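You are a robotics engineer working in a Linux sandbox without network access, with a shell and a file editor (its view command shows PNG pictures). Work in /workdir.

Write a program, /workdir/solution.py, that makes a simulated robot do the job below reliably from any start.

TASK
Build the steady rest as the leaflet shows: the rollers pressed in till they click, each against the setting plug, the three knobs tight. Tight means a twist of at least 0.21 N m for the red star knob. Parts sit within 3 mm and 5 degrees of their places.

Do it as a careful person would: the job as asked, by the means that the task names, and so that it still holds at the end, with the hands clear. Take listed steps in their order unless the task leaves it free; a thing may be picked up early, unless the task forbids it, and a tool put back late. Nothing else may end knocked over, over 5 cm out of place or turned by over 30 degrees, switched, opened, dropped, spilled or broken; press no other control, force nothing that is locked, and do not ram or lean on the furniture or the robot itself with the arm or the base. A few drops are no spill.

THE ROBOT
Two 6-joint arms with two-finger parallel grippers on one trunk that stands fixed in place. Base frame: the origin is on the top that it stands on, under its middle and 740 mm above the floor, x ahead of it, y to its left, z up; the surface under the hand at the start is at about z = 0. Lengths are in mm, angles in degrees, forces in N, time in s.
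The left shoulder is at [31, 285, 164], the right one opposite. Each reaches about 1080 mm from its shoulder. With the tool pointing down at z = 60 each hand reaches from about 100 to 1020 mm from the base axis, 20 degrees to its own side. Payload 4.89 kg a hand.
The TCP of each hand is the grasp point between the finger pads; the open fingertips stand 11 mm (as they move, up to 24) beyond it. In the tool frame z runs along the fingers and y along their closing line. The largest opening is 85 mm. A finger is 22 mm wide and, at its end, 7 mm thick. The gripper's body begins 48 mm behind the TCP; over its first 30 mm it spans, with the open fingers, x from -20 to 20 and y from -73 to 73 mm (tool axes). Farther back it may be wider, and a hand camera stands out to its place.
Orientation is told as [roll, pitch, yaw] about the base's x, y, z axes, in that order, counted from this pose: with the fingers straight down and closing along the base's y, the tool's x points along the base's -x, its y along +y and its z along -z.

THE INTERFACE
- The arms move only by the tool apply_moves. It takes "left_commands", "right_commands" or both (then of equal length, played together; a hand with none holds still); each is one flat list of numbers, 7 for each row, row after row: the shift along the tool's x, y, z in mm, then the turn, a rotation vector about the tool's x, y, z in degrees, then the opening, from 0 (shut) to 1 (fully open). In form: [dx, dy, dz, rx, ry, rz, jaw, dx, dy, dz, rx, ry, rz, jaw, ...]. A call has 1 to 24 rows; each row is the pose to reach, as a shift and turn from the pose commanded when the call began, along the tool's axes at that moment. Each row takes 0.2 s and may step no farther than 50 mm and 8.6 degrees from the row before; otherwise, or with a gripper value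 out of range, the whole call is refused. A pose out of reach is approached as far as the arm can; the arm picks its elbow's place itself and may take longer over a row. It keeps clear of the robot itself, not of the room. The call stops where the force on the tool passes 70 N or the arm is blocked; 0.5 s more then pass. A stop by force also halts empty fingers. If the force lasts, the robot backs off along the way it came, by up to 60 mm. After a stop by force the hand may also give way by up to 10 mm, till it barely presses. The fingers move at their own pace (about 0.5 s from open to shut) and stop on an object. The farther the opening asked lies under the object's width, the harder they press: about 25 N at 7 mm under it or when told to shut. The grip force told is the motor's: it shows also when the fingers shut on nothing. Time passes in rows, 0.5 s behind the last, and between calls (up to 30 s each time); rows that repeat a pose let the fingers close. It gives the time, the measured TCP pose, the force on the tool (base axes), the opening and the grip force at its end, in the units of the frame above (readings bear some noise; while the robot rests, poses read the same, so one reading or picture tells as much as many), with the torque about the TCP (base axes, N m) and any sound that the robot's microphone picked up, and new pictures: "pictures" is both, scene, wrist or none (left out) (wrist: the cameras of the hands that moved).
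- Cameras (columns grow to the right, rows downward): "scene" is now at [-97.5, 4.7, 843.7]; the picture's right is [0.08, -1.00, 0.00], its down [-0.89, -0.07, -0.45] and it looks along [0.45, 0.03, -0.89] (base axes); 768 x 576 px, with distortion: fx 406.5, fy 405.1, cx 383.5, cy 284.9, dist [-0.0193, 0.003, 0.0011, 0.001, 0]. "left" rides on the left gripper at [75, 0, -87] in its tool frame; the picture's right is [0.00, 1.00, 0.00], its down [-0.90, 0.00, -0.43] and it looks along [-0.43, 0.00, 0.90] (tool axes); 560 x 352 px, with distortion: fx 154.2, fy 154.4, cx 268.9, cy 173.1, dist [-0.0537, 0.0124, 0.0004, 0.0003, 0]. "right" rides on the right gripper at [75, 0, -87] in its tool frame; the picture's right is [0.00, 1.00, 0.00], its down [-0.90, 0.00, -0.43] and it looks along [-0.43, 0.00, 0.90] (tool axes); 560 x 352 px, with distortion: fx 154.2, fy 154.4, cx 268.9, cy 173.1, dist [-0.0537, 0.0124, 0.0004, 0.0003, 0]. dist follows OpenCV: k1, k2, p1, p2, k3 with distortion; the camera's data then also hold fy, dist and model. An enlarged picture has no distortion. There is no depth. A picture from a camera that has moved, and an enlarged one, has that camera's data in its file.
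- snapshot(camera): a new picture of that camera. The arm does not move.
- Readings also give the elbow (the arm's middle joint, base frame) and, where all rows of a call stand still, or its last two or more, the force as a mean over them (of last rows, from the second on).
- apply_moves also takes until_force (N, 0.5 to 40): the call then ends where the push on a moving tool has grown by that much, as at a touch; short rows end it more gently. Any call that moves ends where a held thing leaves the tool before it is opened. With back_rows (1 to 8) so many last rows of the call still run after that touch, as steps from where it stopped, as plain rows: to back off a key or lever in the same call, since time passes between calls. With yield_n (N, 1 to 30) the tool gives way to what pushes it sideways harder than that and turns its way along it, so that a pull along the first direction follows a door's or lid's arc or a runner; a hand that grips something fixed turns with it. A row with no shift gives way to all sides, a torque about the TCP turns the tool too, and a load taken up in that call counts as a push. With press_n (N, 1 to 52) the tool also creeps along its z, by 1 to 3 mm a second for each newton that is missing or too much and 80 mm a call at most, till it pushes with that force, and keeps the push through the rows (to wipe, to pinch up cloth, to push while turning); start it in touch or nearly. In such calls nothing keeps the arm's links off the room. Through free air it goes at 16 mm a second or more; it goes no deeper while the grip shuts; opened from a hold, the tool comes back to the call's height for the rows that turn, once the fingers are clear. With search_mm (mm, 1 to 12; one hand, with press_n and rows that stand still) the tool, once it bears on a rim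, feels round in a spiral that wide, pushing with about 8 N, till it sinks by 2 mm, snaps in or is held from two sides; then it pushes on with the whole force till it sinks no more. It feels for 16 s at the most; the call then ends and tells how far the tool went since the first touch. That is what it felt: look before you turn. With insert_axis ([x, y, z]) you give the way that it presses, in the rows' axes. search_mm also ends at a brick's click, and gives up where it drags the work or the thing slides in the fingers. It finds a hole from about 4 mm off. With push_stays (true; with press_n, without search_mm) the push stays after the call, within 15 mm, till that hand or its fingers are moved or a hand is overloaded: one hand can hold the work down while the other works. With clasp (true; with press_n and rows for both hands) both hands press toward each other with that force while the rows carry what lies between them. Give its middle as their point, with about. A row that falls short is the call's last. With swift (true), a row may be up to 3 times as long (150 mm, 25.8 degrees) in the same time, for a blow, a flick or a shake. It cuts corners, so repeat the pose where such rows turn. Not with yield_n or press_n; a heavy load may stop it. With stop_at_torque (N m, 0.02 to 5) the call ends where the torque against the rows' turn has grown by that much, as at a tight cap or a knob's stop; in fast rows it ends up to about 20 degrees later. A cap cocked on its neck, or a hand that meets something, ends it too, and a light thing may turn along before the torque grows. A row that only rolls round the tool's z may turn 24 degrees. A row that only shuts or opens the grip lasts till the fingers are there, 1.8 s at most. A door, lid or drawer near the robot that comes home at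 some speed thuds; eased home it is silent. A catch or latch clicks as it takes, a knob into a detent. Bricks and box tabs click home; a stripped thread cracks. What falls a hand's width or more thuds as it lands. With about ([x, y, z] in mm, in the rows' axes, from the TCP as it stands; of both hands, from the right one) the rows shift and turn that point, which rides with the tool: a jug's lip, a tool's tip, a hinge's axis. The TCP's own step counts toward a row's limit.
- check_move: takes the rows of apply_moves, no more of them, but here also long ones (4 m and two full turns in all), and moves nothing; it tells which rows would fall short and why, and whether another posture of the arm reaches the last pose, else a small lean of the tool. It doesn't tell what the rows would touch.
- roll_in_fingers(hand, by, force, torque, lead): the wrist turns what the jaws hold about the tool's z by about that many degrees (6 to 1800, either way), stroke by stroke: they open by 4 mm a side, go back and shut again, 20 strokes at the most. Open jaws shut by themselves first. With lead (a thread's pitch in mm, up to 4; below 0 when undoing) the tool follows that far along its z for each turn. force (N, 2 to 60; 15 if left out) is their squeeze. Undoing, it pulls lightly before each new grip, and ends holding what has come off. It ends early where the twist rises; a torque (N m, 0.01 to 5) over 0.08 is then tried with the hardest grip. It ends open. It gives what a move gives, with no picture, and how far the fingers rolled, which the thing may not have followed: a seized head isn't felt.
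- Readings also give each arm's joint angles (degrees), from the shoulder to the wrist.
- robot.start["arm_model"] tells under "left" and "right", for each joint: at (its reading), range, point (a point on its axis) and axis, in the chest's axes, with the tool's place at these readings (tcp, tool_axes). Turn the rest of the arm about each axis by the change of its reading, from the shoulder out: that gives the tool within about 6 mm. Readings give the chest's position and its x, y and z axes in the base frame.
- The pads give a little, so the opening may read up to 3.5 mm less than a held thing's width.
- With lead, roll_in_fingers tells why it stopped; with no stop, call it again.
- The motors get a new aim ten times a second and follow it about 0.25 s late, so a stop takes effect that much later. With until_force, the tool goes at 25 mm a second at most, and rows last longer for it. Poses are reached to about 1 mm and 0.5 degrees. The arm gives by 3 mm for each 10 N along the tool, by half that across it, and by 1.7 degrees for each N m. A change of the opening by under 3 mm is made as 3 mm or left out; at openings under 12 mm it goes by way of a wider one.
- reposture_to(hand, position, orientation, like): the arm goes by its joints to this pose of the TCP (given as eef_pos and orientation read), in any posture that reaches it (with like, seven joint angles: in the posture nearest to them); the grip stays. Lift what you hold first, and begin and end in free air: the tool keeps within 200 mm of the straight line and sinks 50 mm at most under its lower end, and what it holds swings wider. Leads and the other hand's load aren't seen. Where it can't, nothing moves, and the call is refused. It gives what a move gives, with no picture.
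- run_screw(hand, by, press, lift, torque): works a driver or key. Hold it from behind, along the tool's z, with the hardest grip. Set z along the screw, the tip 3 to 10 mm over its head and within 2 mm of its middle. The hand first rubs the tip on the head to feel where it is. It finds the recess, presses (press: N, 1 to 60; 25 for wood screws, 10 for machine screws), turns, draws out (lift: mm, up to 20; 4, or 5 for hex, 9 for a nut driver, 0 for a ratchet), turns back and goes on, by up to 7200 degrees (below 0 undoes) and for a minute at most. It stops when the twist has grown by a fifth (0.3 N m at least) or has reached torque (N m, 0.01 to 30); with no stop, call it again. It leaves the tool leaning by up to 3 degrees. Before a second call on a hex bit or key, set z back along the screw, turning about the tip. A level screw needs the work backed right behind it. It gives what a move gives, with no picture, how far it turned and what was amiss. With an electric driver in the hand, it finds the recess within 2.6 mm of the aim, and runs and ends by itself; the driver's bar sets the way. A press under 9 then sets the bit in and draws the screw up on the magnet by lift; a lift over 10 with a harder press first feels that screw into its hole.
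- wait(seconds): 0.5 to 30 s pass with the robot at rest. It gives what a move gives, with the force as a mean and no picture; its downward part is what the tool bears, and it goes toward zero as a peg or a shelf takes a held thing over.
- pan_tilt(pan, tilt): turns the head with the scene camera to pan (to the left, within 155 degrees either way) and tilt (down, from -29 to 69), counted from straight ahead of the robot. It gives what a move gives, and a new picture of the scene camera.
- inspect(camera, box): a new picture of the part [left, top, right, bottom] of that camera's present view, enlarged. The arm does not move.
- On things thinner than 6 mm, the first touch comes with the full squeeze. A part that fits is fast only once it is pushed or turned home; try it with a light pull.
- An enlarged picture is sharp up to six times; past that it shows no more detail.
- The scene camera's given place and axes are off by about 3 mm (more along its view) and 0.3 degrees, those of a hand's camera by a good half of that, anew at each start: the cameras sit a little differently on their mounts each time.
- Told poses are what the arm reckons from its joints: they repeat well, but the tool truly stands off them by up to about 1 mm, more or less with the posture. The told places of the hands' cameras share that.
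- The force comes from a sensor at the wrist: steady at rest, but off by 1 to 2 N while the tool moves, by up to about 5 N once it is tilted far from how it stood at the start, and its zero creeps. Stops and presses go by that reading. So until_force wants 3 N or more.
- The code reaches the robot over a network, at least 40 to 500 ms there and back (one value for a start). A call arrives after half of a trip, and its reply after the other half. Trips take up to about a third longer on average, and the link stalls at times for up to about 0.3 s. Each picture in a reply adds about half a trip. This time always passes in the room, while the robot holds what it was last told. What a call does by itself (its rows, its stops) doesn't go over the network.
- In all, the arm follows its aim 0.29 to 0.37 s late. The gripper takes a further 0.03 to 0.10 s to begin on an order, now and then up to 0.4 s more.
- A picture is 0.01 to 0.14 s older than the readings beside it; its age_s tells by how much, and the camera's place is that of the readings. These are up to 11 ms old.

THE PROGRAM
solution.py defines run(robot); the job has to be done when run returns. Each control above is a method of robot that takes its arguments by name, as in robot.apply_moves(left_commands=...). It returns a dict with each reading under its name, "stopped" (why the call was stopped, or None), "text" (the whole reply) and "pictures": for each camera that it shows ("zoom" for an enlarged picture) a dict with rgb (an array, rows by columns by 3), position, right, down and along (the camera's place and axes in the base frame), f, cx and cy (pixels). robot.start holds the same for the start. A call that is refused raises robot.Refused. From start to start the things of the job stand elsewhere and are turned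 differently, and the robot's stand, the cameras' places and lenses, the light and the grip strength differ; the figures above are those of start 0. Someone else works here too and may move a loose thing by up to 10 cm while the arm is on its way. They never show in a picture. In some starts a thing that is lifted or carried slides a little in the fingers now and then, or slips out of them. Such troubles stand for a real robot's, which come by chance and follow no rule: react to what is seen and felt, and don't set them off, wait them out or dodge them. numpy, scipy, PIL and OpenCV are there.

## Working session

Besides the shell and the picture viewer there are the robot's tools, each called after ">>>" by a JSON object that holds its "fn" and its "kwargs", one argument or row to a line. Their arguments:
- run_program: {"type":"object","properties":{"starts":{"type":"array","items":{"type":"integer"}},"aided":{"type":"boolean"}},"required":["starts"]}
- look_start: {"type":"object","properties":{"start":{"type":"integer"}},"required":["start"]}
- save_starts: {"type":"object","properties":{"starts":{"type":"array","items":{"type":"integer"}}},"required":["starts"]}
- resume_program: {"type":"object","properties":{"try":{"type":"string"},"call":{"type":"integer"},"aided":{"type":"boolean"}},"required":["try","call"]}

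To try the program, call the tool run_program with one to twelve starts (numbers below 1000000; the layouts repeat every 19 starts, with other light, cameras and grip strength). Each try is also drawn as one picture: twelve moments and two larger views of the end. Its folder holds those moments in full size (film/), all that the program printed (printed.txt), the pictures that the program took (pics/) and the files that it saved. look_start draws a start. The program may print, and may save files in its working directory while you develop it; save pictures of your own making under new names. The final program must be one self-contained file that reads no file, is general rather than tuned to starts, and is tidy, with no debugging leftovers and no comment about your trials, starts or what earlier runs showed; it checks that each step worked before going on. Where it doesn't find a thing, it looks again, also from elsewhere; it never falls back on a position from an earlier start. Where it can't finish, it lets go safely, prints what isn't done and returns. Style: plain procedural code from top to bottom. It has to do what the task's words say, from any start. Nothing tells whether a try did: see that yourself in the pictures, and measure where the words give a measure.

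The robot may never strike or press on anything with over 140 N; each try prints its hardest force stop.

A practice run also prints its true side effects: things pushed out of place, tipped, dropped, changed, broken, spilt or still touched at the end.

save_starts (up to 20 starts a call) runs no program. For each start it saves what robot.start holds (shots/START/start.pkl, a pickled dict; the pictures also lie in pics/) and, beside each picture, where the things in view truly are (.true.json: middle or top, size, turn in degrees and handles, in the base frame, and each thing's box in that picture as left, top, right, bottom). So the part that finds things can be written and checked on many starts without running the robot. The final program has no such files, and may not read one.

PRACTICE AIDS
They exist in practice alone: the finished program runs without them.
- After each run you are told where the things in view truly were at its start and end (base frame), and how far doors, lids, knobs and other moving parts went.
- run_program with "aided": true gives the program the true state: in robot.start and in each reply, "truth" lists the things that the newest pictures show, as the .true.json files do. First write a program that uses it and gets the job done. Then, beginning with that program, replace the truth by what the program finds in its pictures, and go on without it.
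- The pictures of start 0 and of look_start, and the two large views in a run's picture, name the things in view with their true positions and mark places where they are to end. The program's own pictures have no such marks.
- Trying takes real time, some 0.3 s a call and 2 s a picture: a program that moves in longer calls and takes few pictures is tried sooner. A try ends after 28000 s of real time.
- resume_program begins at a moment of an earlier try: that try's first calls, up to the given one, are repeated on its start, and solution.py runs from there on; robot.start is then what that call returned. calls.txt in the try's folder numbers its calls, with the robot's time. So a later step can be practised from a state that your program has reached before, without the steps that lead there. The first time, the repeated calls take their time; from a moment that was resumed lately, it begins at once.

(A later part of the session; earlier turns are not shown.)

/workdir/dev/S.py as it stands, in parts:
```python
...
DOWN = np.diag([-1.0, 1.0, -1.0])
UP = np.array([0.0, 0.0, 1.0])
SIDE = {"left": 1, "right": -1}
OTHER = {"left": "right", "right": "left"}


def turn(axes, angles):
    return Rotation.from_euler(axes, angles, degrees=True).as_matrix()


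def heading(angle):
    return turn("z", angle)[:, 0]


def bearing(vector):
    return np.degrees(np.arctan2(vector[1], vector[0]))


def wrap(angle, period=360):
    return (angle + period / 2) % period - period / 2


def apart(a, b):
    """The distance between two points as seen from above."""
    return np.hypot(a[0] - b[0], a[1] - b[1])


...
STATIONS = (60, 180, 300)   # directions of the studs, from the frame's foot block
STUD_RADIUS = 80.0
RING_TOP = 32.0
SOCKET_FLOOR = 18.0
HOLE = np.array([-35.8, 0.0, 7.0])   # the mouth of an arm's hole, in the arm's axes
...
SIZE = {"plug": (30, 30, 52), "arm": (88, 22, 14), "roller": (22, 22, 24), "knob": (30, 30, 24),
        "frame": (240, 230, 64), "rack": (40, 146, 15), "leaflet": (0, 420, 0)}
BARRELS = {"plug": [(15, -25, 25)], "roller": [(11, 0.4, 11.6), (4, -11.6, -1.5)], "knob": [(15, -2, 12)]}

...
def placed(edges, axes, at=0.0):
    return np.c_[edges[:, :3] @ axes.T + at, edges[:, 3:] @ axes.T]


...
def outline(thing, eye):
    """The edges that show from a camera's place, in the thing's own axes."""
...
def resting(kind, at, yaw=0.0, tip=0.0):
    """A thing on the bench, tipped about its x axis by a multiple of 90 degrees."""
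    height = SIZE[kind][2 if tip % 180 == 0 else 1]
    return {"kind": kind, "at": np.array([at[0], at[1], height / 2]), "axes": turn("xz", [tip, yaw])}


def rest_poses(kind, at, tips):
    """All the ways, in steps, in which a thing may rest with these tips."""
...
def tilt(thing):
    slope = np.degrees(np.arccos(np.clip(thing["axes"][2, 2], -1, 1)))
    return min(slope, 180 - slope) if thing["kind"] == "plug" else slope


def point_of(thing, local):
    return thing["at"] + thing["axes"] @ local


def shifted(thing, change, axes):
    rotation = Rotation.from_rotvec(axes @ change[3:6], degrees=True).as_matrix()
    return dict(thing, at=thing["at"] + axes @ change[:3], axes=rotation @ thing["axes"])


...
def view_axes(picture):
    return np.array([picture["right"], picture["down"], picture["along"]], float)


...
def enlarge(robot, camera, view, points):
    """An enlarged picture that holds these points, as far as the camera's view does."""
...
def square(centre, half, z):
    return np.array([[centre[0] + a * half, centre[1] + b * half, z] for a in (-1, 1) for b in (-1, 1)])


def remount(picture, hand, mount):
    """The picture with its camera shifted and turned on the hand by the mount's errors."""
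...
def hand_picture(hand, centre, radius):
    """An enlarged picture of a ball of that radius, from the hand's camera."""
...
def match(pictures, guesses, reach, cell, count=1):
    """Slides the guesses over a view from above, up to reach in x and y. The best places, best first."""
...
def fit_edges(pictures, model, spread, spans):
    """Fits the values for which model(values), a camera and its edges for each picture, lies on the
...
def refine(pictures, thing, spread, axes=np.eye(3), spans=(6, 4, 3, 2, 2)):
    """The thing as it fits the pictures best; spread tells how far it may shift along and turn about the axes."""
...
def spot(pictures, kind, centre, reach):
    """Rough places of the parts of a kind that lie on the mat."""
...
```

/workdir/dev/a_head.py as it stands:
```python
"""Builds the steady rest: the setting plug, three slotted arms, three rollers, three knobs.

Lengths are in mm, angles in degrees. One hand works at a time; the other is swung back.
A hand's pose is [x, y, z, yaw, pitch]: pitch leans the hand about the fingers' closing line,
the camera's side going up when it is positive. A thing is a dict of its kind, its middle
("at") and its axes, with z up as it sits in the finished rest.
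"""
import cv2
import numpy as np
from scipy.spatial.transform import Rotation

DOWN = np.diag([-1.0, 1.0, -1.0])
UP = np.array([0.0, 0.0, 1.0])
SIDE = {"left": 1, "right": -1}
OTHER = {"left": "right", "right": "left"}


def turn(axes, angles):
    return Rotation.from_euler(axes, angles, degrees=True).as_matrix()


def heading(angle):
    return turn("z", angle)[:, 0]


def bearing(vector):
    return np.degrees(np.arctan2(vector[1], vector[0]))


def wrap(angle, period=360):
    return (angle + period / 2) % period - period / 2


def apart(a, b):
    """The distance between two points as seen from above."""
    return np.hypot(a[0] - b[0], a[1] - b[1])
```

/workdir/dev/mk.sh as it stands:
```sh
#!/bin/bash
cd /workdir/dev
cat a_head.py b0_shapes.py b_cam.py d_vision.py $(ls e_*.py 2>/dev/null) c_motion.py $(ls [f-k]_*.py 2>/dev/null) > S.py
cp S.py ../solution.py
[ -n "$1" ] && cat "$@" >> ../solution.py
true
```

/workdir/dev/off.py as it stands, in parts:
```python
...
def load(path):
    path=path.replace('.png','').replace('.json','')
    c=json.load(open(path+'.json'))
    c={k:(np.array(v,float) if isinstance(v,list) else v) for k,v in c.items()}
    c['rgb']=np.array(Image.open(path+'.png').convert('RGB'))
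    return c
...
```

```bash
cd /workdir/dev; python - <<'EOF'
import pickle,numpy as np
s=pickle.load(open('/workdir/shots/0/start.pkl','rb'))
m=s['arm_model']['right'];p=np.array(m['point']);print(np.linalg.norm(np.diff(np.vstack([p,m['tcp']]),axis=0),axis=1).round(1), (np.vstack([p,m['tcp']])+s['chest position']).round(0).tolist(), m['range'])
EOF
cat > c_motion.py <<'EOF'


# ---------------------------------------------------------------- moving the hands

def tool_axes(pose):
    return turn("z", pose[3]) @ DOWN @ turn("y", pose[4])


def wrist_zero(hand, pose):
    """The yaw at which the hand's last joint is in the middle of its range."""
    reach = (pose[:3] - WRIST_LENGTH * tool_axes(pose)[:, 2])[:2] - hand["base"]
    offset = np.arcsin(min(1.0, hand["offset"] / np.hypot(*reach)))
    side = SIDE[hand["name"]]
    return wrap(bearing(reach) + 20 * side) - 20 * side + side * np.degrees(offset)


def wrist_turn(hand, pose):
    """How far a pose turns the hand's last joint from the middle of its range."""
    return wrap(pose[3] - wrist_zero(hand, pose))


def unwound(hand, pose):
    """The same pose, its yaw counted as the wrist has to turn."""
    return np.array([*pose[:3], wrist_zero(hand, pose) + wrist_turn(hand, pose), pose[4]])


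def note(hand, reply):
    """Keeps the hand's readings from a reply."""
    name = hand["name"]
    hand["at"] = np.array(reply[name + "_eef_pos"], float)
    hand["axes"] = turn("xyz", reply[name + "_orientation"]) @ DOWN
    hand["force"] = np.array(reply[name + "_force"], float)
    hand["width"] = reply[name + "_gripper_width"]
    hand["heard"] += str(reply.get("heard", ""))
    hand["stopped"] = reply["stopped"]
    if reply.get("heard") or (reply["stopped"] and "as much as was asked" not in reply["stopped"]): log("  !", reply.get("heard"), reply["stopped"], hand["at"])  # DBG
    CLOCK[0] = reply["clock"]  # DBG


def adopt_reading(hand):
    """Takes the measured pose as the commanded one."""
    axes = hand["axes"]
    pitch = np.degrees(np.arctan2(axes[2, 0], -axes[2, 2]))
    hand["pose"] = unwound(hand, np.array([*hand["at"], bearing(axes[:, 1]) - 90, pitch]))
    hand["aim_axes"] = axes


def new_hand(robot, name):
    model = robot.start["arm_model"][name]
    points = np.array(model["point"]) + robot.start["chest position"]
    picture = robot.start["pictures"][name]
    hand = {"robot": robot, "name": name, "base": points[0, :2], "heard": "", "opening": 85.0,
            "offset": abs((points[5] - points[0]) @ model["axis"][1]),
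            "mount": np.zeros(6), "frame": None, "held": None, "lens": picture}
    note(hand, robot.start)
    adopt_reading(hand)
    hand["eye"] = hand["axes"].T @ (picture["position"] - hand["at"])
    hand["eye_axes"] = view_axes(picture) @ hand["axes"]
    return hand


def rows_for(hand, poses):
    rows = []
    for pose in poses:
        shift = hand["aim_axes"].T @ (pose[:3] - hand["pose"][:3])
        rotation = Rotation.from_matrix(hand["aim_axes"].T @ tool_axes(pose))
        rows += [*shift, *rotation.as_rotvec(degrees=True), min(1.0, hand["opening"] / 85)]
    return {hand["name"] + "_commands": [float(value) for value in rows]}


def steps_along(start, waypoints, step, turn_step):
    poses = []
    for goal in waypoints:
        change = np.array(goal, float) - start
        count = int(np.ceil(max(np.linalg.norm(change[:3]) / step, np.hypot(*change[3:]) / turn_step, 1)))
        poses += [start + change * (i + 1) / count for i in range(count)]
        start = poses[-1]
    return poses


def move(hand, *waypoints, step=45.0, turn_step=8.0, settle=0, **options):
    """Moves through the waypoints; False if the move was stopped or fell short."""
    poses = steps_along(hand["pose"], waypoints, step, turn_step)
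    poses += poses[-1:] * settle
    while poses:
        count = 1
        while count < min(24, len(poses)) and np.abs(poses[count] - hand["pose"])[3:].sum() < 170:
            count += 1
        batch, poses = poses[:count], poses[count:]
        reply = hand["robot"].apply_moves(**rows_for(hand, batch), **options)
        note(hand, reply)
        if reply["stopped"] or "out of reach" in reply["text"]:
            if not reply["stopped"]: log("  ! reach", reply["text"][-300:])  # DBG
            adopt_reading(hand)
            return False
        hand["pose"], hand["aim_axes"] = batch[-1].copy(), tool_axes(batch[-1])
        miss = hand["at"] - hand["pose"][:3]
        if np.linalg.norm(hand["force"]) < 5:
            hand["pose"][:3] += miss * (1.0 if np.linalg.norm(miss) > 2.5 else 0.25)
    return True


def raised(pose, by):
    return np.array(pose, float) + [0, 0, by, 0, 0]


def at_height(pose, z):
    return raised(pose, z - pose[2])


def slid(pose, shift):
    return np.array(pose, float) + [shift[0], shift[1], 0, 0, 0]


def set_opening(hand, opening):
    hand["opening"] = opening
    move(hand, hand["pose"], settle=2)


def lower(hand, z, force, step=5.0):
    """Goes straight down to that height, or till the hand bears on something; True if it got there."""
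    return move(hand, at_height(hand["pose"], z), step=step, until_force=force)


def centre_over(hand, pose):
    """Takes up the last tenths of a millimetre between the hand and the pose, as seen from above."""
    for _ in range(3):
        if apart(pose, hand["at"]) > 0.2:
            move(hand, slid(hand["pose"], pose[:3] - hand["at"]), settle=1)


def high_pose(hand, direction):
    """A pose high over the bench, at that direction from the hand's base."""
    pose = np.array([*(hand["base"] + 430 * heading(direction)[:2]), 400, 0, 0])
    return pose + [0, 0, 0, wrist_zero(hand, pose), 0]


def swing(hand, direction):
    """Swings the hand round its base, high over the bench, to point that way."""
    start = bearing(hand["pose"][:2] - hand["base"])
    angles = np.linspace(start, direction, int(abs(direction - start) / 25) + 2)
    return move(hand, at_height(hand["pose"], 400), *[high_pose(hand, angle) for angle in angles])
EOF
cat > f_route.py <<'EOF'


# ---------------------------------------------------------------- keeping clear of things

def blocks(thing):
    """Upright blocks that enclose a thing: rows of x, y, yaw, half length, half width, rounding, top."""
    kind, yaw = thing["kind"], bearing(thing["axes"][:, 0])
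    if kind == "frame":
        rows = [(10, 0, 120, 115, 0, 11), (0, 0, 0, 0, 105, 39), (115, 0, 22, 82, 0, 50)]
        rows += [(*(STUD_RADIUS * heading(angle))[:2], 0, 0, 4, 54) for angle in STATIONS]
    elif kind == "rack":
        rows = [(0, 0, 19.5, 73, 0, 15), (0, 0, 11, 94, 0, 8)]
    elif kind == "leaflet":
        rows = [(100 + z / 5, 0, 100 - z / 5, 212, 0, z + 30) for z in range(0, 250, 30)]
    else:
        half = np.abs(turn("z", -yaw) @ thing["axes"]) @ SIZE[kind] / 2
        rounding = min(half[:2]) if kind in BARRELS and abs(thing["axes"][2, 2]) > 0.9 else 0
        rows = [(0, 0, half[0] - rounding, half[1] - rounding, rounding, thing["at"][2] + half[2])]
    return [(*(thing["at"] + turn("z", yaw) @ [x, y, 0])[:2], yaw, *size) for x, y, *size in rows]


def obstacles(world, but=None):
    things = world["fixed"] + world["loose"] + list(world["built"].values())
    return np.array([row for thing in things if thing is not but for row in blocks(thing)])


def gap(rows, balls):
    """The least distance between the blocks and the balls (rows of x, y, z, radius)."""
    dx, dy = balls[:, :1] - rows[:, 0], balls[:, 1:2] - rows[:, 1]
    cos, sin = np.cos(np.radians(rows[:, 2])), np.sin(np.radians(rows[:, 2]))
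    along, across = np.abs(dx * cos + dy * sin) - rows[:, 3], np.abs(dy * cos - dx * sin) - rows[:, 4]
    beside = np.hypot(np.maximum(along, 0), np.maximum(across, 0)) + np.minimum(np.maximum(along, across), 0)
    beside, above = beside - rows[:, 5], balls[:, 2:3] - rows[:, 6]
    distance = np.hypot(np.maximum(beside, 0), np.maximum(above, 0)) + np.minimum(np.maximum(beside, above), 0)
    return (distance - balls[:, 3:]).min()


def hand_balls(hand, pose, opening):
    """Balls that fill the fingers, the gripper, its camera, the wrist and what the hand holds."""
    balls = [(x, side * (opening / 2 + radius), FINGER_LENGTH - back, radius)
             for back, radius in ((3.5, 3.5), (12, 4.5), (22, 6), (35, 9), (52, 15))
             for x in (radius - 11, 0, 11 - radius) for side in (-1, 1)]
    balls += [(0, y, -68, 24) for y in (-48, 0, 48)] + [(0, 0, z, 46) for z in (-115, -160, -200)]
    balls += [(72, y, -100, 28) for y in (-20, 20)]
    if hand["held"]:
        size = np.array(SIZE[hand["held"]["kind"]])
        balls += [(*point_of(hand["held"], share * (size - size.min()) / 2), 0.7 * size[1]) for share in (-1, 0, 1)]
    balls, axes = np.array(balls), tool_axes(pose)
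    balls[:, :3] = pose[:3] + balls[:, :3] @ axes.T
    side = SIDE[hand["name"]]
    sideways = heading(wrist_zero(hand, pose) - 90 * side)
    link = side * np.cross(axes[:, 2], sideways)
    wrist = pose[:3] - WRIST_LENGTH * axes[:, 2]
    knuckle = wrist + 100 * link / np.linalg.norm(link)
    return np.vstack([balls, [[*point, 62] for point in (wrist, knuckle, knuckle - hand["offset"] * sideways)]])


def clearance(rows, hand, pose, opening):
    return gap(rows, hand_balls(hand, pose, opening))


def arc(hand, start, goal, pull):
    """Poses from start to goal round the hand's base, drawn in toward it by pull at their middle."""
    ends = np.array([[apart(pose, hand["base"]), bearing(pose[:2] - hand["base"]), *pose[2:]]
                     for pose in (start, goal)])
    poses = []
    for share in np.linspace(0, 1, min(12, int(apart(start, goal) / 90 + abs(goal[3] - start[3]) / 80) + 2)):
        radius, angle, *rest = ends[0] + share * (ends[1] - ends[0])
        radius -= pull * np.sin(np.pi * share)
        poses.append(np.array([*(hand["base"] + radius * heading(angle)[:2]), *rest]))
    return poses


def route(world, hand, goal):
    """Waypoints up, over and down to the goal that the arm can reach and that touch nothing, or None."""
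    rows, start, goal = obstacles(world), hand["pose"], unwound(hand, goal)
    opening, checks = min(hand["width"], 45), 0
    for height in (85, 105, 125, 150, 220, 320):
        for pull in (0, 70, -70, 140):
            path = arc(hand, at_height(start, max(start[2], height)), at_height(goal, max(goal[2], height)), pull)
            if any(clearance(rows, hand, pose, opening) < 6 for pose in steps_along(path[0], path, 15, 12)):
                continue
            if "fall short" not in hand["robot"].check_move(**rows_for(hand, path + [goal]))["text"]:
                return path + [goal]
            checks += 1
            if checks == 3:
                return None
    return None


def travel(world, hand, goal):
    """Goes to the goal; False if there is no way to it."""
    path = route(world, hand, goal)
    if path is None:
        return False
    path = [pose for before, pose in zip([hand["pose"]] + path, path) if np.abs(pose - before).max() > 0.05]
    arrived = not path or move(hand, *path, step=32.0 if hand["held"] else 45.0, settle=1)
    require_grip(hand)
    require(arrived, "the hand was stopped on its way")
    return True
EOF
cat > g_look.py <<'EOF'


# ---------------------------------------------------------------- looking round

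def park(world):
    """Swings the working hand back, out of the scene camera's view."""
    hand = world["hand"]
    if hand:
        require(travel(world, hand, high_pose(hand, 0)), "the hand can't get back")
        swing(hand, 140 * SIDE[hand["name"]])
        world["hand"] = None


def survey(world):
    """Finds the frame, the rack, the leaflet and the loose parts with the scene camera."""
    park(world)
    robot, middle, reach = world["robot"], np.array([320.0, 0.0]), (360, 580)
    view = robot.pan_tilt(pan=0, tilt=62)["pictures"]["scene"]
    pictures = [view] + [enlarge(robot, "scene", view, square((325, y), 320, 0) * [1.1, 1, 1]) for y in (230, -270)]
    frame = match(pictures, [resting("frame", middle, yaw) for yaw in range(-60, 60, 3)], reach, 2.0)[0]
    require(frame["score"] > 0.25, "the frame is not in view")
    frame = refine(pictures[1:], frame, [3, 3, 0, 0, 0, 3], spans=(3, 2, 2))
    behind = point_of(frame, [180, 0, 0])
    leaflet = match(pictures, [resting("leaflet", behind, yaw) for yaw in range(-25, 26)], (150, 300), 2.0)[0]
    rack = match(pictures, [resting("rack", middle, yaw) for yaw in range(0, 180, 4)], reach, 2.0)[0]
    rack = refine(pictures[1:], rack, [3, 3, 0, 0, 0, 3], spans=(3, 2, 2))
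    world["fixed"] = [frame] + [thing for thing in (leaflet, rack) if thing["score"] > 0.5]
    world["loose"] = [part for kind in PARTS for part in spot(pictures, kind, middle, reach)
                      if not any(apart(part["at"], built["at"]) < 20 for built in world["built"].values())]
    log("survey", [show(t) for t in world["fixed"] + world["loose"]])  # DBG
    for hand in world["hands"].values():
        if hand["frame"]:
            anchor(world, hand["frame"])


def anchor(world, frame):
    """Shifts what the scene camera saw, so that its frame stands where a hand's camera found it."""
    shift = frame["at"] - world["fixed"][0]["at"]
    for thing in world["fixed"] + world["loose"]:
        thing["at"] = thing["at"] + shift


def calibrate(world, hand):
    """Measures the frame, and how the hand's camera sits on its mount, in views from three sides."""
    frame, pictures = world["fixed"][0], []
    zero = wrist_zero(hand, np.array([*frame["at"], 0, 0]))
    for yaw in zero + np.array([0, -110, 110]):
        if travel(world, hand, np.array([*(frame["at"] + 45 * heading(yaw))[:2], 165, yaw, 0])):
            pictures.append(hand_picture(hand, frame["at"], 112))
    require(len(pictures) > 1, "the frame is out of reach")
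    frame = match(pictures[:1], [frame], 30, 1.0)[0]
    edges = outline(frame, pictures[0]["position"])

    def model(values):
        moved = shifted(frame, values, np.eye(3))
        return [(remount(picture, hand, values[6:]), placed(edges, moved["axes"], moved["at"]))
                for picture in pictures]

    values, support = fit_edges(pictures, model, [3, 3, 0, 0, 0, 3, 1.5, 1.5, 1.5, 0.2, 0.2, 0.2], (8, 6, 4, 3, 2, 2))
    log("calib", hand["name"], values, support)  # DBG
    require(support > 0.35, "the frame can't be made out")
    hand["mount"], hand["frame"] = values[6:], shifted(frame, values, np.eye(3))
    anchor(world, hand["frame"])


def use_hand(world, name):
    """Makes that hand the working one."""
    hand = world["hands"][name]
    if world["hand"] is not hand:
        park(world)
        world["hand"] = hand
        hand["opening"] = 45.0
        require(swing(hand, 0), "the hand was stopped on its way")
    if hand["frame"] is None:
        calibrate(world, hand)
    return hand


def two_views(world, hand, centre, radius, hover):
    """A picture from about straight above the centre and one from the hovering pose, where the hand stays."""
    asides = [slid(hover, 60 * heading(hover[3] + angle)) for angle in (0, 60, -60, 120, -120)]
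    require(any(travel(world, hand, pose) for pose in asides), "there is no room to look")
    pictures = [hand_picture(hand, centre, radius)]
    require(travel(world, hand, hover), "there is no room to look")
    return pictures + [hand_picture(hand, centre, radius)]


def identify(pictures, kind, near, reach):
    """The part of that kind near a place, however it rests, or None."""
    fits = []
    for tip in (0, 90) if kind in ("plug", "arm") else (0, 90, 180):
        guess = match(pictures[:1], rest_poses(kind, near, [tip]), reach, 0.5)[0]
        fit = refine(pictures, guess, [3, 3, 4, 0, 0, 5], spans=(10, 6, 4, 3, 2, 2))
        fits.append(fit)
    log("  ident", [show(fit) for fit in fits])  # DBG
    fits = [fit for fit in fits if fit["support"] > (0.4 if abs(tilt(fit) - 90) < 20 and kind != "arm" else 0.6)]
    return max(fits, key=lambda fit: fit["support"], default=None)
EOF
cat > h_handle.py <<'EOF'


# ---------------------------------------------------------------- taking parts and putting them down

def require_grip(hand):
    if hand["held"] and hand["width"] < 5:
        kind, hand["held"] = hand["held"]["kind"], None
        raise Setback(f"the {kind} slipped out of the fingers")


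def in_hand(hand, pose=None):
    """The held part in the base frame, at the measured pose or at the given one."""
    at, axes = (hand["at"], hand["axes"]) if pose is None else (pose[:3], tool_axes(pose))
    return dict(hand["held"], at=at + axes @ hand["held"]["at"], axes=axes @ hand["held"]["axes"])


def hold(hand, part):
    """Keeps where a part lies in the hand."""
    hand["held"] = dict(part, at=hand["axes"].T @ (part["at"] - hand["at"]), axes=hand["axes"].T @ part["axes"])


def extent(part, direction):
    """How wide a part is in a direction."""
    local, size = np.abs(direction @ part["axes"]), SIZE[part["kind"]]
    return local @ size if part["kind"] == "arm" else np.hypot(*local[:2]) * size[0] + local[2] * size[2]


def grasps_from_above(part):
    kind = part["kind"]
    top = part["at"][2] + extent(part, UP) / 2
    tips = top - GRIP_DEPTH[kind] if tilt(part) < 20 else top - extent(part, UP) + 2
    options = [(point_of(part, GRIP_POINT[kind]), yaw) for yaw in range(0, 360, 15)]
    if kind == "arm" or abs(tilt(part) - 90) < 20:
        along = bearing(part["axes"][:, 0 if kind == "arm" else 2])
        options = [(options[0][0], along), (options[0][0], along + 180)]
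        options += [] if kind == "arm" else [(part["at"], along + 90), (part["at"], along - 90)]
    return [np.array([*point[:2], tips + FINGER_LENGTH, yaw, 0]) for point, yaw in options]


def leaning_grasps(part):
    """Grasps from which a quarter turn of the hand stands a lying part up, or lays one that stands on its head."""
    point = point_of(part, GRIP_POINT[part["kind"]])
    yaws = range(0, 360, 15) if tilt(part) > 160 else [bearing(part["axes"][:, 2])]
    if part["kind"] == "plug":
        yaws = [yaws[0], yaws[0] + 180]
    poses = [np.array([*point[:2], point[2] - min(point[2], extent(part, UP) / 2) + 1.5, yaw, LEAN]) for yaw in yaws]
    return [pose - [*(tool_axes(pose) @ [-11, 0, FINGER_LENGTH]), 0, 0] for pose in poses]


def opening_for(part, pose):
    return extent(part, tool_axes(pose)[:, 1]) + 12


def best_grasp(world, hand, part, poses):
    """The roomiest of the grasps that the hand can reach, or None."""
    rows, ranked = obstacles(world, but=part), []
    for pose in poses:
        room, wound = clearance(rows, hand, pose, opening_for(part, pose)), abs(wrist_turn(hand, pose))
        if room > (3 if pose[4] else 0) and wound < (135 if pose[4] else 170):
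            ranked.append((abs(unwound(hand, pose)[3] - hand["pose"][3]) / 100 + wound / 100 - min(room, 10), pose))
    ranked.sort(key=lambda option: option[0])
    return next((unwound(hand, pose) for _, pose in ranked if route(world, hand, pose)), None)


def approach(world, part):
    """Picks a hand that can take the part, and the grasp for it."""
    current = world["hand"]["name"] if world["hand"] else "right"
    names = [current, OTHER[current]]
    names.sort(key=lambda name: not 250 < apart(part["at"], world["hands"][name]["base"]) < 850)
    for name in names:
        hand = use_hand(world, name)
        grasp = best_grasp(world, hand, part, grasps_from_above(part))
        if grasp is not None:
            return hand, grasp
    raise Setback(f"neither hand can get at the {part['kind']}")


def find_part(world, kind):
    """Brings a hand over a loose part of that kind and measures the part."""
    for _ in range(4):
        parts = [part for part in world["loose"] if part["kind"] == kind]
        require(parts, f"no loose {kind} is in view")
        part = min(parts, key=lambda part: apart(part["at"], world["fixed"][0]["at"]) - 1000 * part.get("score", 0))
        hand, grasp = approach(world, part)
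        hover = at_height(grasp, part["at"][2] + SIZE[kind][2] / 2 + 85)
        pictures = two_views(world, hand, part["at"], 62 if kind == "arm" else 42, hover)
        found = identify(pictures, kind, part["at"], 20)
        if found:
            part.update(found)
            return hand, part
        log("  not there", show(part))  # DBG
        others = [other for other in world["loose"] if other is not part]
        moved = spot([hand_picture(hand, part["at"], 150)], kind, part["at"], 130)
        world["loose"] = others + [new for new in moved
                                   if not any(apart(new["at"], other["at"]) < 20 for other in others)
                                   and not any(apart(new["at"], built["at"]) < 20 for built in world["built"].values())]
    raise Setback(f"the {kind} can't be made out")


def take(world, hand, part, grasp):
    """Goes down on the grasp, shuts the fingers and lifts the part."""
    width = extent(part, tool_axes(grasp)[:, 1])
    hand["opening"] = opening_for(part, grasp)
    require(travel(world, hand, raised(grasp, 65)), f"there is no way to the {part['kind']}")
    require(move(hand, grasp, step=5.0, until_force=5), f"the fingers came down on something by the {part['kind']}")
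    set_opening(hand, 0.0)
    log("  take", part["kind"], grasp, hand["at"] - grasp[:3], hand["width"], hand["force"])  # DBG
    require(width - 4.5 < hand["width"] < width + 2, f"the fingers missed the {part['kind']}")
    hold(hand, part)
    hand["held"]["at"][1] = 0.0
    world["loose"] = [other for other in world["loose"] if other is not part]
    lifted = move(hand, raised(hand["pose"], 20), step=5.0, until_force=15)
    require_grip(hand)
    require(lifted, f"the {part['kind']} is caught")


def let_go(hand, rise=30.0):
    """Opens the fingers a little and draws them straight up."""
    hand["held"] = None
    set_opening(hand, min(85.0, hand["width"] + 12))
    move(hand, raised(hand["pose"], rise), step=10.0)


def set_down(world, hand, pitch):
    """Puts the held part on a free spot of the mat, the hand at that pitch and side-on to its arm."""
    rows, ranked = obstacles(world), []
    for x in range(170, 480, 25):
        for y in range(-400, 401, 25):
            room = gap(rows, np.array([[x, y, 0, SIZE[hand["held"]["kind"]][0] / 2]]))
            if room < 30 or not 360 < apart((x, y), hand["base"]) < 720:
                continue
            for side in (90, -90):
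                pose = np.array([x, y, 30, wrist_zero(hand, np.array([x, y, 0, 0, 0])) + side, pitch])
                leaning = min(clearance(rows, hand, pose + [0, 0, 0, 0, lean - pitch], 45) for lean in (LEAN, -LEAN))
                ranked.append((apart(pose, hand["at"]) / 20 - min(room, 60) / 2 - 2 * min(leaning, 20), pose))
    ranked.sort(key=lambda option: option[0])
    for _, pose in ranked[:8]:
        part = in_hand(hand, pose)
        pose = raised(pose, extent(part, UP) / 2 - part["at"][2])
        if travel(world, hand, raised(pose, 20)):
            lower(hand, pose[2] + 4, 3)
            lower(hand, pose[2] - 8, 3, step=0.7)
            require_grip(hand)
            log("  set down", pose, hand["at"], hand["force"])  # DBG
            world["loose"].append(in_hand(hand))
            let_go(hand, 40)
            return
    raise Setback("there is no free spot on the mat")


def fetch(world, kind, suits=lambda hand, part, grasp: True):
    """Takes an upright part of that kind in a grasp that suits. A part that lies, stands on its head
    or can't be taken so is first turned, or put on a free spot."""
    for _ in range(6):
        hand, part = find_part(world, kind)
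        if tilt(part) < 20:
            poses = [pose for pose in grasps_from_above(part) if suits(hand, part, pose)]
        else:
            poses = [] if kind == "arm" else leaning_grasps(part)
        grasp = best_grasp(world, hand, part, poses)
        if grasp is not None and tilt(part) < 20:
            take(world, hand, part, grasp)
            return hand
        if grasp is None:
            hand, grasp = approach(world, part)
        take(world, hand, part, grasp)
        set_down(world, hand, LEAN - 90 if grasp[4] else 0)
    raise Setback(f"the {kind} can't be stood up")


def measure_held(hand):
    """Measures how the part lies in the fingers now."""
    part = in_hand(hand)
    kind = part["kind"]
    picture = hand_picture(hand, point_of(part, [0, 0, SIZE[kind][2] / 2]), 45 if kind == "arm" else 24)
    pivot = dict(part, at=part["at"] - point_of(part, GRIP_POINT[kind]))
    guesses = []
    for lean in (0, -8, 8, -16, 16):
        rotation = Rotation.from_rotvec(lean * hand["axes"][:, 1], degrees=True).as_matrix()
        guesses.append(dict(part, at=part["at"] + rotation @ pivot["at"] - pivot["at"], axes=rotation @ part["axes"]))
    fits = [refine([picture], guess, [3, 0.5, 3, 1, 6, 3], hand["axes"], (12, 8, 6, 4, 3, 2, 2))
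            for guess in (part, match([picture], guesses, 12, 0.3)[0])]
    best = max(fits, key=lambda fit: fit["support"])
    log("  held", kind, hand["axes"].T @ (best["at"] - part["at"]), hand["axes"].T @ Rotation.from_matrix(best["axes"] @ part["axes"].T).as_rotvec(degrees=True), [f["support"] for f in fits], hand["width"])  # DBG
    require(best["support"] > 0.5 and tilt(best) < 25, f"the {kind} has shifted in the fingers")
    hold(hand, best)
EOF
cat > i_build.py <<'EOF'


# ---------------------------------------------------------------- building

def seat_of(hand, kind, angle):
    """Where a part is put on the frame, as this hand sees the frame."""
    radius, foot = {"plug": (0, SOCKET_FLOOR), "arm": (STUD_RADIUS - 14, RING_TOP),
                    "roller": (STUD_RADIUS - 14 + HOLE[0], RING_TOP + 3), "knob": (STUD_RADIUS, RING_TOP + 14)}[kind]
    yaw = bearing(hand["frame"]["axes"][:, 0]) + angle
    seat = resting(kind, hand["frame"]["at"] + radius * heading(yaw), yaw)
    return dict(seat, at=seat["at"] + foot * UP)


def pose_to_seat(hand, seat, yaw):
    """The pose, of about that yaw, which puts the held part on the seat."""
    held = hand["held"]
    pose = np.array([0, 0, 0, yaw, np.degrees(np.arctan2(held["axes"][0, 2], -held["axes"][2, 2]))])
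    if held["kind"] == "arm":
        pose[3] += bearing(seat["axes"][:, 0]) - bearing(tool_axes(pose) @ held["axes"][:, 0])
    pose[:3] = seat["at"] - tool_axes(pose) @ held["at"]
    return unwound(hand, pose)


def yaw_at(hand, seat):
    """A yaw for working at a roller: the fingers close across the arm, the camera outward if the wrist allows."""
    pose = np.array([*seat["at"], bearing(seat["axes"][:, 0]) + 180, 0])
    return unwound(hand, pose)[3] if abs(wrist_turn(hand, pose)) < 165 else unwound(hand, pose - [0, 0, 0, 180, 0])[3]


def bring_over(world, hand, seat, yaw, height):
    """Carries the part to that height over its seat and measures how it lies in the fingers."""
    require(travel(world, hand, raised(pose_to_seat(hand, seat, yaw), height)), "the frame is out of reach")
    measure_held(hand)


def insert(hand, seat, yaw, depth, play, force):
    """Lowers the held part by depth into its seat; True if it gets within play of it."""
    pose = pose_to_seat(hand, seat, yaw)
    move(hand, at_height(pose, hand["pose"][2]), raised(pose, depth + 2.5), step=5.0, settle=1, until_force=force)
    centre_over(hand, pose)
    off = hand["at"] - pose[:3]  # DBG
    lower(hand, pose[2] - 5, force, step=1.0)
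    require_grip(hand)
    log("  insert", seat["kind"], off, hand["at"] - pose[:3], hand["force"])  # DBG
    return hand["at"][2] - pose[2] < play


def feel_in(hand, seat, yaw, play):
    """Feels round on the rim for the way in."""
    reply = hand["robot"].apply_moves(**rows_for(hand, [hand["pose"]] * 3), press_n=8, search_mm=3)
    note(hand, reply)
    hand["robot"].apply_moves(**rows_for(hand, [hand["pose"]] * 10), press_n=2)
    note(hand, hand["robot"].wait(seconds=0.5))
    adopt_reading(hand)
    log("  feel", reply["text"][-200:], hand["at"] - pose_to_seat(hand, seat, yaw)[:3])  # DBG
    require_grip(hand)
    return hand["at"][2] - pose_to_seat(hand, seat, yaw)[2] < play


def check_seat(world, hand, seat, radius):
    """The part on the seat as two views show it, or None."""
    yaw = hand["pose"][3]
    hover = np.array([*seat["at"][:2], max(135, seat["at"][2] + SIZE[seat["kind"]][2] / 2 + 80), yaw, 0])
    pictures = two_views(world, hand, seat["at"], radius, hover)
    guesses = [seat] if seat["kind"] != "knob" else [dict(pose, at=seat["at"]) for pose in rest_poses("knob", seat["at"], [0])]
    part = refine(pictures, match(pictures[:1], guesses, 10, 0.5)[0], [3, 3, 4, 2, 2, 3], spans=(10, 6, 4, 3, 2, 2))
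    log("  seat", show(part), part["at"] - seat["at"])  # DBG
    return part if part["support"] > 0.45 else None


def set_plug(world, _):
    hand = fetch(world, "plug")
    seat = seat_of(hand, "plug", 0)
    yaw = wrist_zero(hand, np.array([*seat["at"], 0, 0]))
    bring_over(world, hand, seat, yaw, 30)
    require(insert(hand, seat, yaw, 14, 2.5, 5) or feel_in(hand, seat, yaw, 2.5), "the plug doesn't go into the socket")
    let_go(hand)
    plug = check_seat(world, hand, seat, 30)
    require(plug and np.linalg.norm(plug["at"] - seat["at"]) < 2.5, "the plug doesn't sit in the socket")
    world["built"]["plug", 0] = plug


def set_arm(world, angle):
    def suits(hand, part, grasp):
        seat = seat_of(hand, "arm", angle)
        yaw = grasp[3] + bearing(seat["axes"][:, 0]) - bearing(part["axes"][:, 0])
        return abs(wrist_turn(hand, np.array([*point_of(seat, GRIP_POINT["arm"]), yaw, 0]))) < 168

    hand = fetch(world, "arm", suits)
    seat = seat_of(hand, "arm", angle)
    bring_over(world, hand, seat, 0, 35)
    require(insert(hand, seat, 0, 22, 3, 5), "the arm doesn't go over its stud")
    let_go(hand)
    arm = check_seat(world, hand, seat, 55)
    require(arm and abs(arm["at"][2] - seat["at"][2]) < 1.5 and tilt(arm) < 3 and apart(arm["at"], seat["at"]) < 7,
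            "the arm doesn't lie between its rails")
    world["built"]["arm", angle] = arm


def slide_to_plug(hand, direction):
    """Slides the roller in the fingers, and its arm with it, till it touches the plug."""
    before = hand["at"]  # DBG
    move(hand, slid(hand["pose"], -11 * heading(direction)), step=0.5, until_force=4)
    log("  slide", (hand["at"] - before) @ heading(direction), apart(hand["at"], hand["frame"]["at"]), hand["force"])  # DBG


def set_roller(world, angle):
    hand = fetch(world, "roller")
    arm = world["built"]["arm", angle]
    seat = dict(arm, kind="roller", at=point_of(arm, HOLE) + UP)
    yaw = yaw_at(hand, seat)
    bring_over(world, hand, seat, yaw, 36)
    picture = hand_picture(hand, point_of(arm, [-15, 0, 7]), 36)
    seen = refine([picture], match([picture], [arm], 8, 0.4)[0], [2, 2, 0, 0, 0, 2])
    log("  arm", show(seen), point_of(seen, HOLE) - point_of(arm, HOLE))  # DBG
    require(seen["support"] > 0.4, "the arm's hole can't be made out")
    seat["at"] = point_of(seen, HOLE) + UP
    hand["heard"] = ""
    require(insert(hand, seat, yaw, 11, 4, 7) or feel_in(hand, seat, yaw, 4), "the roller doesn't go into its hole")
    touch = hand["pose"]
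    if "snap" not in hand["heard"]:
        lower(hand, touch[2] - 12, 24, step=1.0)
        log("  press", hand["at"] - touch[:3], hand["force"], hand["heard"])  # DBG
    move(hand, at_height(touch, hand["at"][2] + 0.3), settle=1)
    log("  relax", hand["at"] - touch[:3], hand["force"])  # DBG
    slide_to_plug(hand, bearing(arm["axes"][:, 0]))
    seat["at"] = in_hand(hand)["at"]
    let_go(hand)
    roller = check_seat(world, hand, seat, 30)
    require(roller and "snap" in hand["heard"], "the roller didn't click")
    world["built"]["roller", angle] = roller


def set_knob(world, angle):
    hand = fetch(world, "knob")
    seat = seat_of(hand, "knob", angle)
    yaw = wrist_zero(hand, np.array([*seat["at"], 0, 0])) + 140
    bring_over(world, hand, seat, yaw, 30)
    require(insert(hand, seat, yaw, 8, 10, 3), "the knob doesn't get to its stud")
    start = hand["pose"]
    middle = tool_axes(start) @ hand["held"]["at"]
    stroke = [start + [*(middle - turn("z", -by) @ middle - (1 + by * PITCH / 360) * UP), -by, 0] for by in range(0, 281, 20)]
    move(hand, *stroke, turn_step=8.0)
    log("  stroke", hand["at"] - start[:3], hand["force"])  # DBG
    turned = hand["pose"]
    caught = not move(hand, raised(turned, 5), step=0.5, until_force=5)
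    log("  pull", caught, hand["at"] - start[:3], hand["force"])  # DBG
    require_grip(hand)
    require(caught, "the knob's thread didn't catch")
    move(hand, raised(turned, 1), settle=1)
    hand["held"] = None
    for _ in range(3):
        reply = hand["robot"].roll_in_fingers(hand=hand["name"], by=1800, force=15, torque=0.3, lead=PITCH)
        note(hand, reply)
        log("  roll", reply["stopped"], reply.get("fingers rolled"), hand["at"] - start[:3], hand["force"])  # DBG
        if reply["stopped"]:
            break
    adopt_reading(hand)
    hand["opening"] = hand["width"]
    move(hand, raised(hand["pose"], 30), step=10.0)
    knob = check_seat(world, hand, seat, 30)
    require(knob and abs(knob["at"][2] - seat["at"][2]) < 1.2 and reply["stopped"], "the knob isn't tight")
    world["built"]["knob", angle] = knob


def recover(world):
    """Frees the hand, and looks round again."""
    hand = world["hand"]
    if hand and hand["held"]:
        move(hand, raised(hand["pose"], 25), step=5.0, until_force=15)
        require_grip(hand)
        set_down(world, hand, 0)
    elif hand:
        set_opening(hand, max(hand["width"], 36))
        move(hand, raised(hand["pose"], 30), step=10.0)
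    survey(world)


def run(robot):
    world = {"robot": robot, "hands": {name: new_hand(robot, name) for name in SIDE}, "hand": None,
             "fixed": [], "loose": [], "built": {}}
    for name, hand in world["hands"].items():
        swing(hand, 140 * SIDE[name])
    steps = [("the plug", set_plug, 0)]
    steps += [(f"{kind} {number}", step, angle)
              for kind, step in (("arm", set_arm), ("roller", set_roller), ("knob", set_knob))
              for number, angle in enumerate(STATIONS, 1)]
    fresh = False
    while steps:
        name, step, angle = steps[0]
        for _ in range(ATTEMPTS):
            try:
                if not fresh:
                    recover(world)
                fresh = True
                log(name)  # DBG
                step(world, angle)
                break
            except (Setback, robot.Refused) as setback:
                print(f"{name}: {setback}")
                log(f"SETBACK {name}: {setback}")  # DBG
                fresh = False
        else:
            break
        steps.pop(0)
    park(world)
    print("Not done: " + ", ".join(name for name, _, _ in steps) if steps else "The steady rest is built.")
EOF
python - <<'EOF'
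s=open('a_head.py').read()
s=s.replace('''OTHER = {"left": "right", "right": "left"}
''','''OTHER = {"left": "right", "right": "left"}
WRIST_LENGTH = 240.0   # from the TCP back to the wrist's middle joint
FINGER_LENGTH = 23.0   # how far the fingertips stand beyond the TCP when they hold a part
LEAN = 55.0            # the pitch at which a part is taken that has to be stood up
ATTEMPTS = 3
CLOCK = [0.0]  # DBG
def show(t): return f"{t['kind']}{np.round(t['at'], 1).tolist()}y{bearing(t['axes'][:, 0]):.1f}t{tilt(t):.1f}s{t.get('score', 0):.2f}u{t.get('support', 0):.2f}"  # DBG
def log(*a): open("log.txt", "a").write(f"{CLOCK[0]:.0f} " + " ".join(str(np.round(x, 2).tolist()) if isinstance(x, (np.ndarray, float, np.floating)) or (isinstance(x, list) and x and isinstance(x[0], float)) else str(x) for x in a) + "\\n")  # DBG


class Setback(Exception):
    """A step didn't work out; it is tried again after a fresh look round."""


def require(condition, trouble):
    if not condition:
        raise Setback(trouble)
''')
open('a_head.py','w').write(s)
s=open('b0_shapes.py').read()
s=s.replace('''BARRELS =''','''PITCH = 1.25           # of the studs' thread
PARTS = ("plug", "arm", "roller", "knob")
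GRIP_POINT = {"plug": (0, 0, 0), "arm": (-18, 0, 0), "roller": (0, 0, 6), "knob": (0, 0, 5)}
GRIP_DEPTH = {"plug": 22, "arm": 12, "roller": 7, "knob": 13}   # of the fingertips under an upright part's top
BARRELS =''')
open('b0_shapes.py','w').write(s)
EOF
./mk.sh; python -c "import S"; python -m pyflakes S.py 2>/dev/null | head; wc -l S.py
```

```text
[138.    0.  444.8 392.  127.  141.4 142.1] [[60.0, -420.0, 164.0], [93.0, -286.0, 164.0], [93.0, -286.0, 164.0], [109.0, -425.0, 586.0], [487.0, -519.0, 544.0], [518.0, -396.0, 544.0], [615.0, -420.0, 444.0], [615.0, -420.0, 302.0]] [[-170.0, 170.0], [-95.0, 112.0], [0.0, 0.0], [2.0, 164.0], [-66.0, 273.0], [-170.0, 170.0], [-175.0, 175.0]]
1105 S.py
```

```bash
cd /workdir/dev; wc -l a_head.py b0_shapes.py b_cam.py d_vision.py e_spot.py c_motion.py [f-k]_*.py
```

```text
   54 a_head.py
  115 b0_shapes.py
   51 b_cam.py
  112 d_vision.py
   41 e_spot.py
  142 c_motion.py
  100 f_route.py
   97 g_look.py
  186 h_handle.py
  207 i_build.py
 1105 total
```

>>> {"fn": "run_program", "kwargs": {
  "starts": [4,2,12]
}}

```text
start 4: the program ran to its end; ended at 328 s after 175 calls; force stops 0; side effects: none; picture: runs/010_start4/film.png
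truly, at the start (base frame, mm): setting plug middle [197.0, 23.0, 26.0], turned -4.0 degrees; slotted arm middle [148.0, 256.0, 7.0], turned -98.0 degrees; slotted arm middle [406.0, 391.0, 7.0], turned 18.0 degrees; slotted arm middle [370.0, 307.0, 7.0], turned -172.0 degrees; bronze roller middle [390.0, -51.0, 12.0], turned 179.0 degrees; red star knob middle [202.0, -51.0, 12.0], turned -138.0 degrees; bronze roller middle [357.0, -134.0, 12.0], turned -165.0 degrees; red star knob middle [292.0, -123.0, 12.0], turned -160.0 degrees; bronze roller middle [543.0, -128.0, 12.0], turned 98.0 degrees; red star knob middle [251.0, -197.0, 12.0], turned -28.0 degrees; leaflet middle [632.0, 124.0, 133.0], turned -87.0 degrees
truly, at the end (base frame, mm): setting plug middle [360.0, 140.0, 44.0], turned 46.0 degrees; slotted arm middle [151.0, 281.0, 7.0], turned 154.0 degrees; slotted arm middle [406.0, 391.0, 7.0], turned 18.0 degrees; slotted arm middle [183.0, -25.0, 7.0], turned 172.0 degrees; bronze roller middle [390.0, -51.0, 12.0], turned 179.0 degrees; red star knob middle [202.0, -54.0, 12.0], turned -142.0 degrees; bronze roller middle [357.0, -134.0, 12.0], turned -165.0 degrees; red star knob middle [292.0, -123.0, 12.0], turned -160.0 degrees; bronze roller middle [543.0, -128.0, 12.0], turned 98.0 degrees; red star knob middle [251.0, -197.0, 12.0], turned -28.0 degrees
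arm 1: the arm slipped out of the fingers
arm 1: the arm slipped out of the fingers
arm 1: neither hand can get at the arm
Not done: arm 1, arm 2, arm 3, roller 1, roller 2, roller 3, knob 1, knob 2, knob 3

start 2: the program ran to its end; ended at 1037 s after 635 calls; force stops 0; side effects: none; picture: runs/010_start2/film.png
truly, at the start (base frame, mm): setting plug middle [75.0, -184.0, 26.0], turned -114.0 degrees; slotted arm middle [392.0, 195.0, 7.0], turned -100.0 degrees; slotted arm middle [229.0, -242.0, 7.0], turned -178.0 degrees; slotted arm middle [209.0, 302.0, 7.0], turned -154.0 degrees; bronze roller middle [291.0, -177.0, 12.0], turned 41.0 degrees; red star knob middle [166.0, -190.0, 12.0], turned -32.0 degrees; bronze roller middle [350.0, -275.0, 16.0], turned -90.0 degrees; red star knob middle [123.0, -271.0, 12.0], turned -86.0 degrees; bronze roller middle [311.0, -324.0, 11.0], turned -88.0 degrees; red star knob middle [259.0, -370.0, 12.0], turned 64.0 degrees; leaflet middle [536.0, -116.0, 133.0], turned -88.0 degrees; brass clamp collar middle [280.0, -710.0, 7.0], turned -90.0 degrees; centre cone middle [180.0, -710.0, 20.0], turned -90.0 degrees; leaflet middle [549.0, -950.0, 133.0], turned -90.0 degrees
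truly, at the end (base frame, mm): setting plug middle [260.0, -10.0, 44.0], turned -14.0 degrees; slotted arm middle [291.0, 43.0, 39.0], turned 60.0 degrees; slotted arm middle [292.0, -67.0, 39.0], turned -59.0 degrees; slotted arm middle [193.0, -10.0, 39.0], turned 179.0 degrees; bronze roller middle [273.0, 12.0, 47.0], turned -19.0 degrees; red star knob middle [300.0, 59.0, 58.0], turned -20.0 degrees; bronze roller middle [229.0, -11.0, 47.0], turned -1.0 degrees; red star knob middle [123.0, -271.0, 12.0], turned -86.0 degrees; bronze roller middle [274.0, -36.0, 47.0], turned -171.0 degrees; red star knob middle [259.0, -370.0, 12.0], turned 64.0 degrees
arm 1: the arm doesn't go over its stud
arm 3: the arm slipped out of the fingers
roller 3: the roller slipped out of the fingers
knob 1: the knob isn't tight
knob 1: the knob can't be made out
knob 1: the knob can't be made out
Not done: knob 1, knob 2, knob 3

start 12: the program ran to its end; ended at 780 s after 409 calls; force stops 0; side effects: steady knob1 is still touched; picture: runs/010_start12/film.png
truly, at the start (base frame, mm): setting plug middle [323.0, -141.0, 26.0], turned -96.0 degrees; slotted arm middle [175.0, 143.0, 7.0], turned 159.0 degrees; slotted arm middle [465.0, 160.0, 7.0], turned -46.0 degrees; slotted arm middle [304.0, 159.0, 7.0], turned -152.0 degrees; bronze roller middle [444.0, -145.0, 12.0], turned 153.0 degrees; red star knob middle [375.0, -211.0, 12.0], turned -114.0 degrees; bronze roller middle [523.0, -196.0, 12.0], turned 81.0 degrees; red star knob middle [291.0, -228.0, 12.0], turned -11.0 degrees; bronze roller middle [450.0, -325.0, 16.0], turned -90.0 degrees; red star knob middle [354.0, -394.0, 12.0], turned -112.0 degrees; leaflet middle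 [658.0, 6.0, 133.0], turned -92.0 degrees
truly, at the end (base frame, mm): setting plug middle [360.0, -10.0, 44.0], turned 18.0 degrees; slotted arm middle [298.0, -10.0, 39.0], turned -180.0 degrees; slotted arm middle [391.0, -63.0, 39.0], turned -61.0 degrees; slotted arm middle [391.0, 44.0, 39.0], turned 60.0 degrees; bronze roller middle [373.0, 12.0, 47.0], turned 123.0 degrees; red star knob middle [400.0, 59.0, 58.0], turned -103.0 degrees; bronze roller middle [334.0, -10.0, 47.0], turned -4.0 degrees; red star knob middle [-269.0, -697.0, 376.0], turned 152.0 degrees; bronze roller middle [373.0, -32.0, 47.0], turned 30.0 degrees; red star knob middle [354.0, -394.0, 12.0], turned -112.0 degrees
roller 2: the roller slipped out of the fingers
knob 1: the knob isn't tight
knob 1: the frame is out of reach
knob 1: the frame is out of reach
Not done: knob 1, knob 2, knob 3
```

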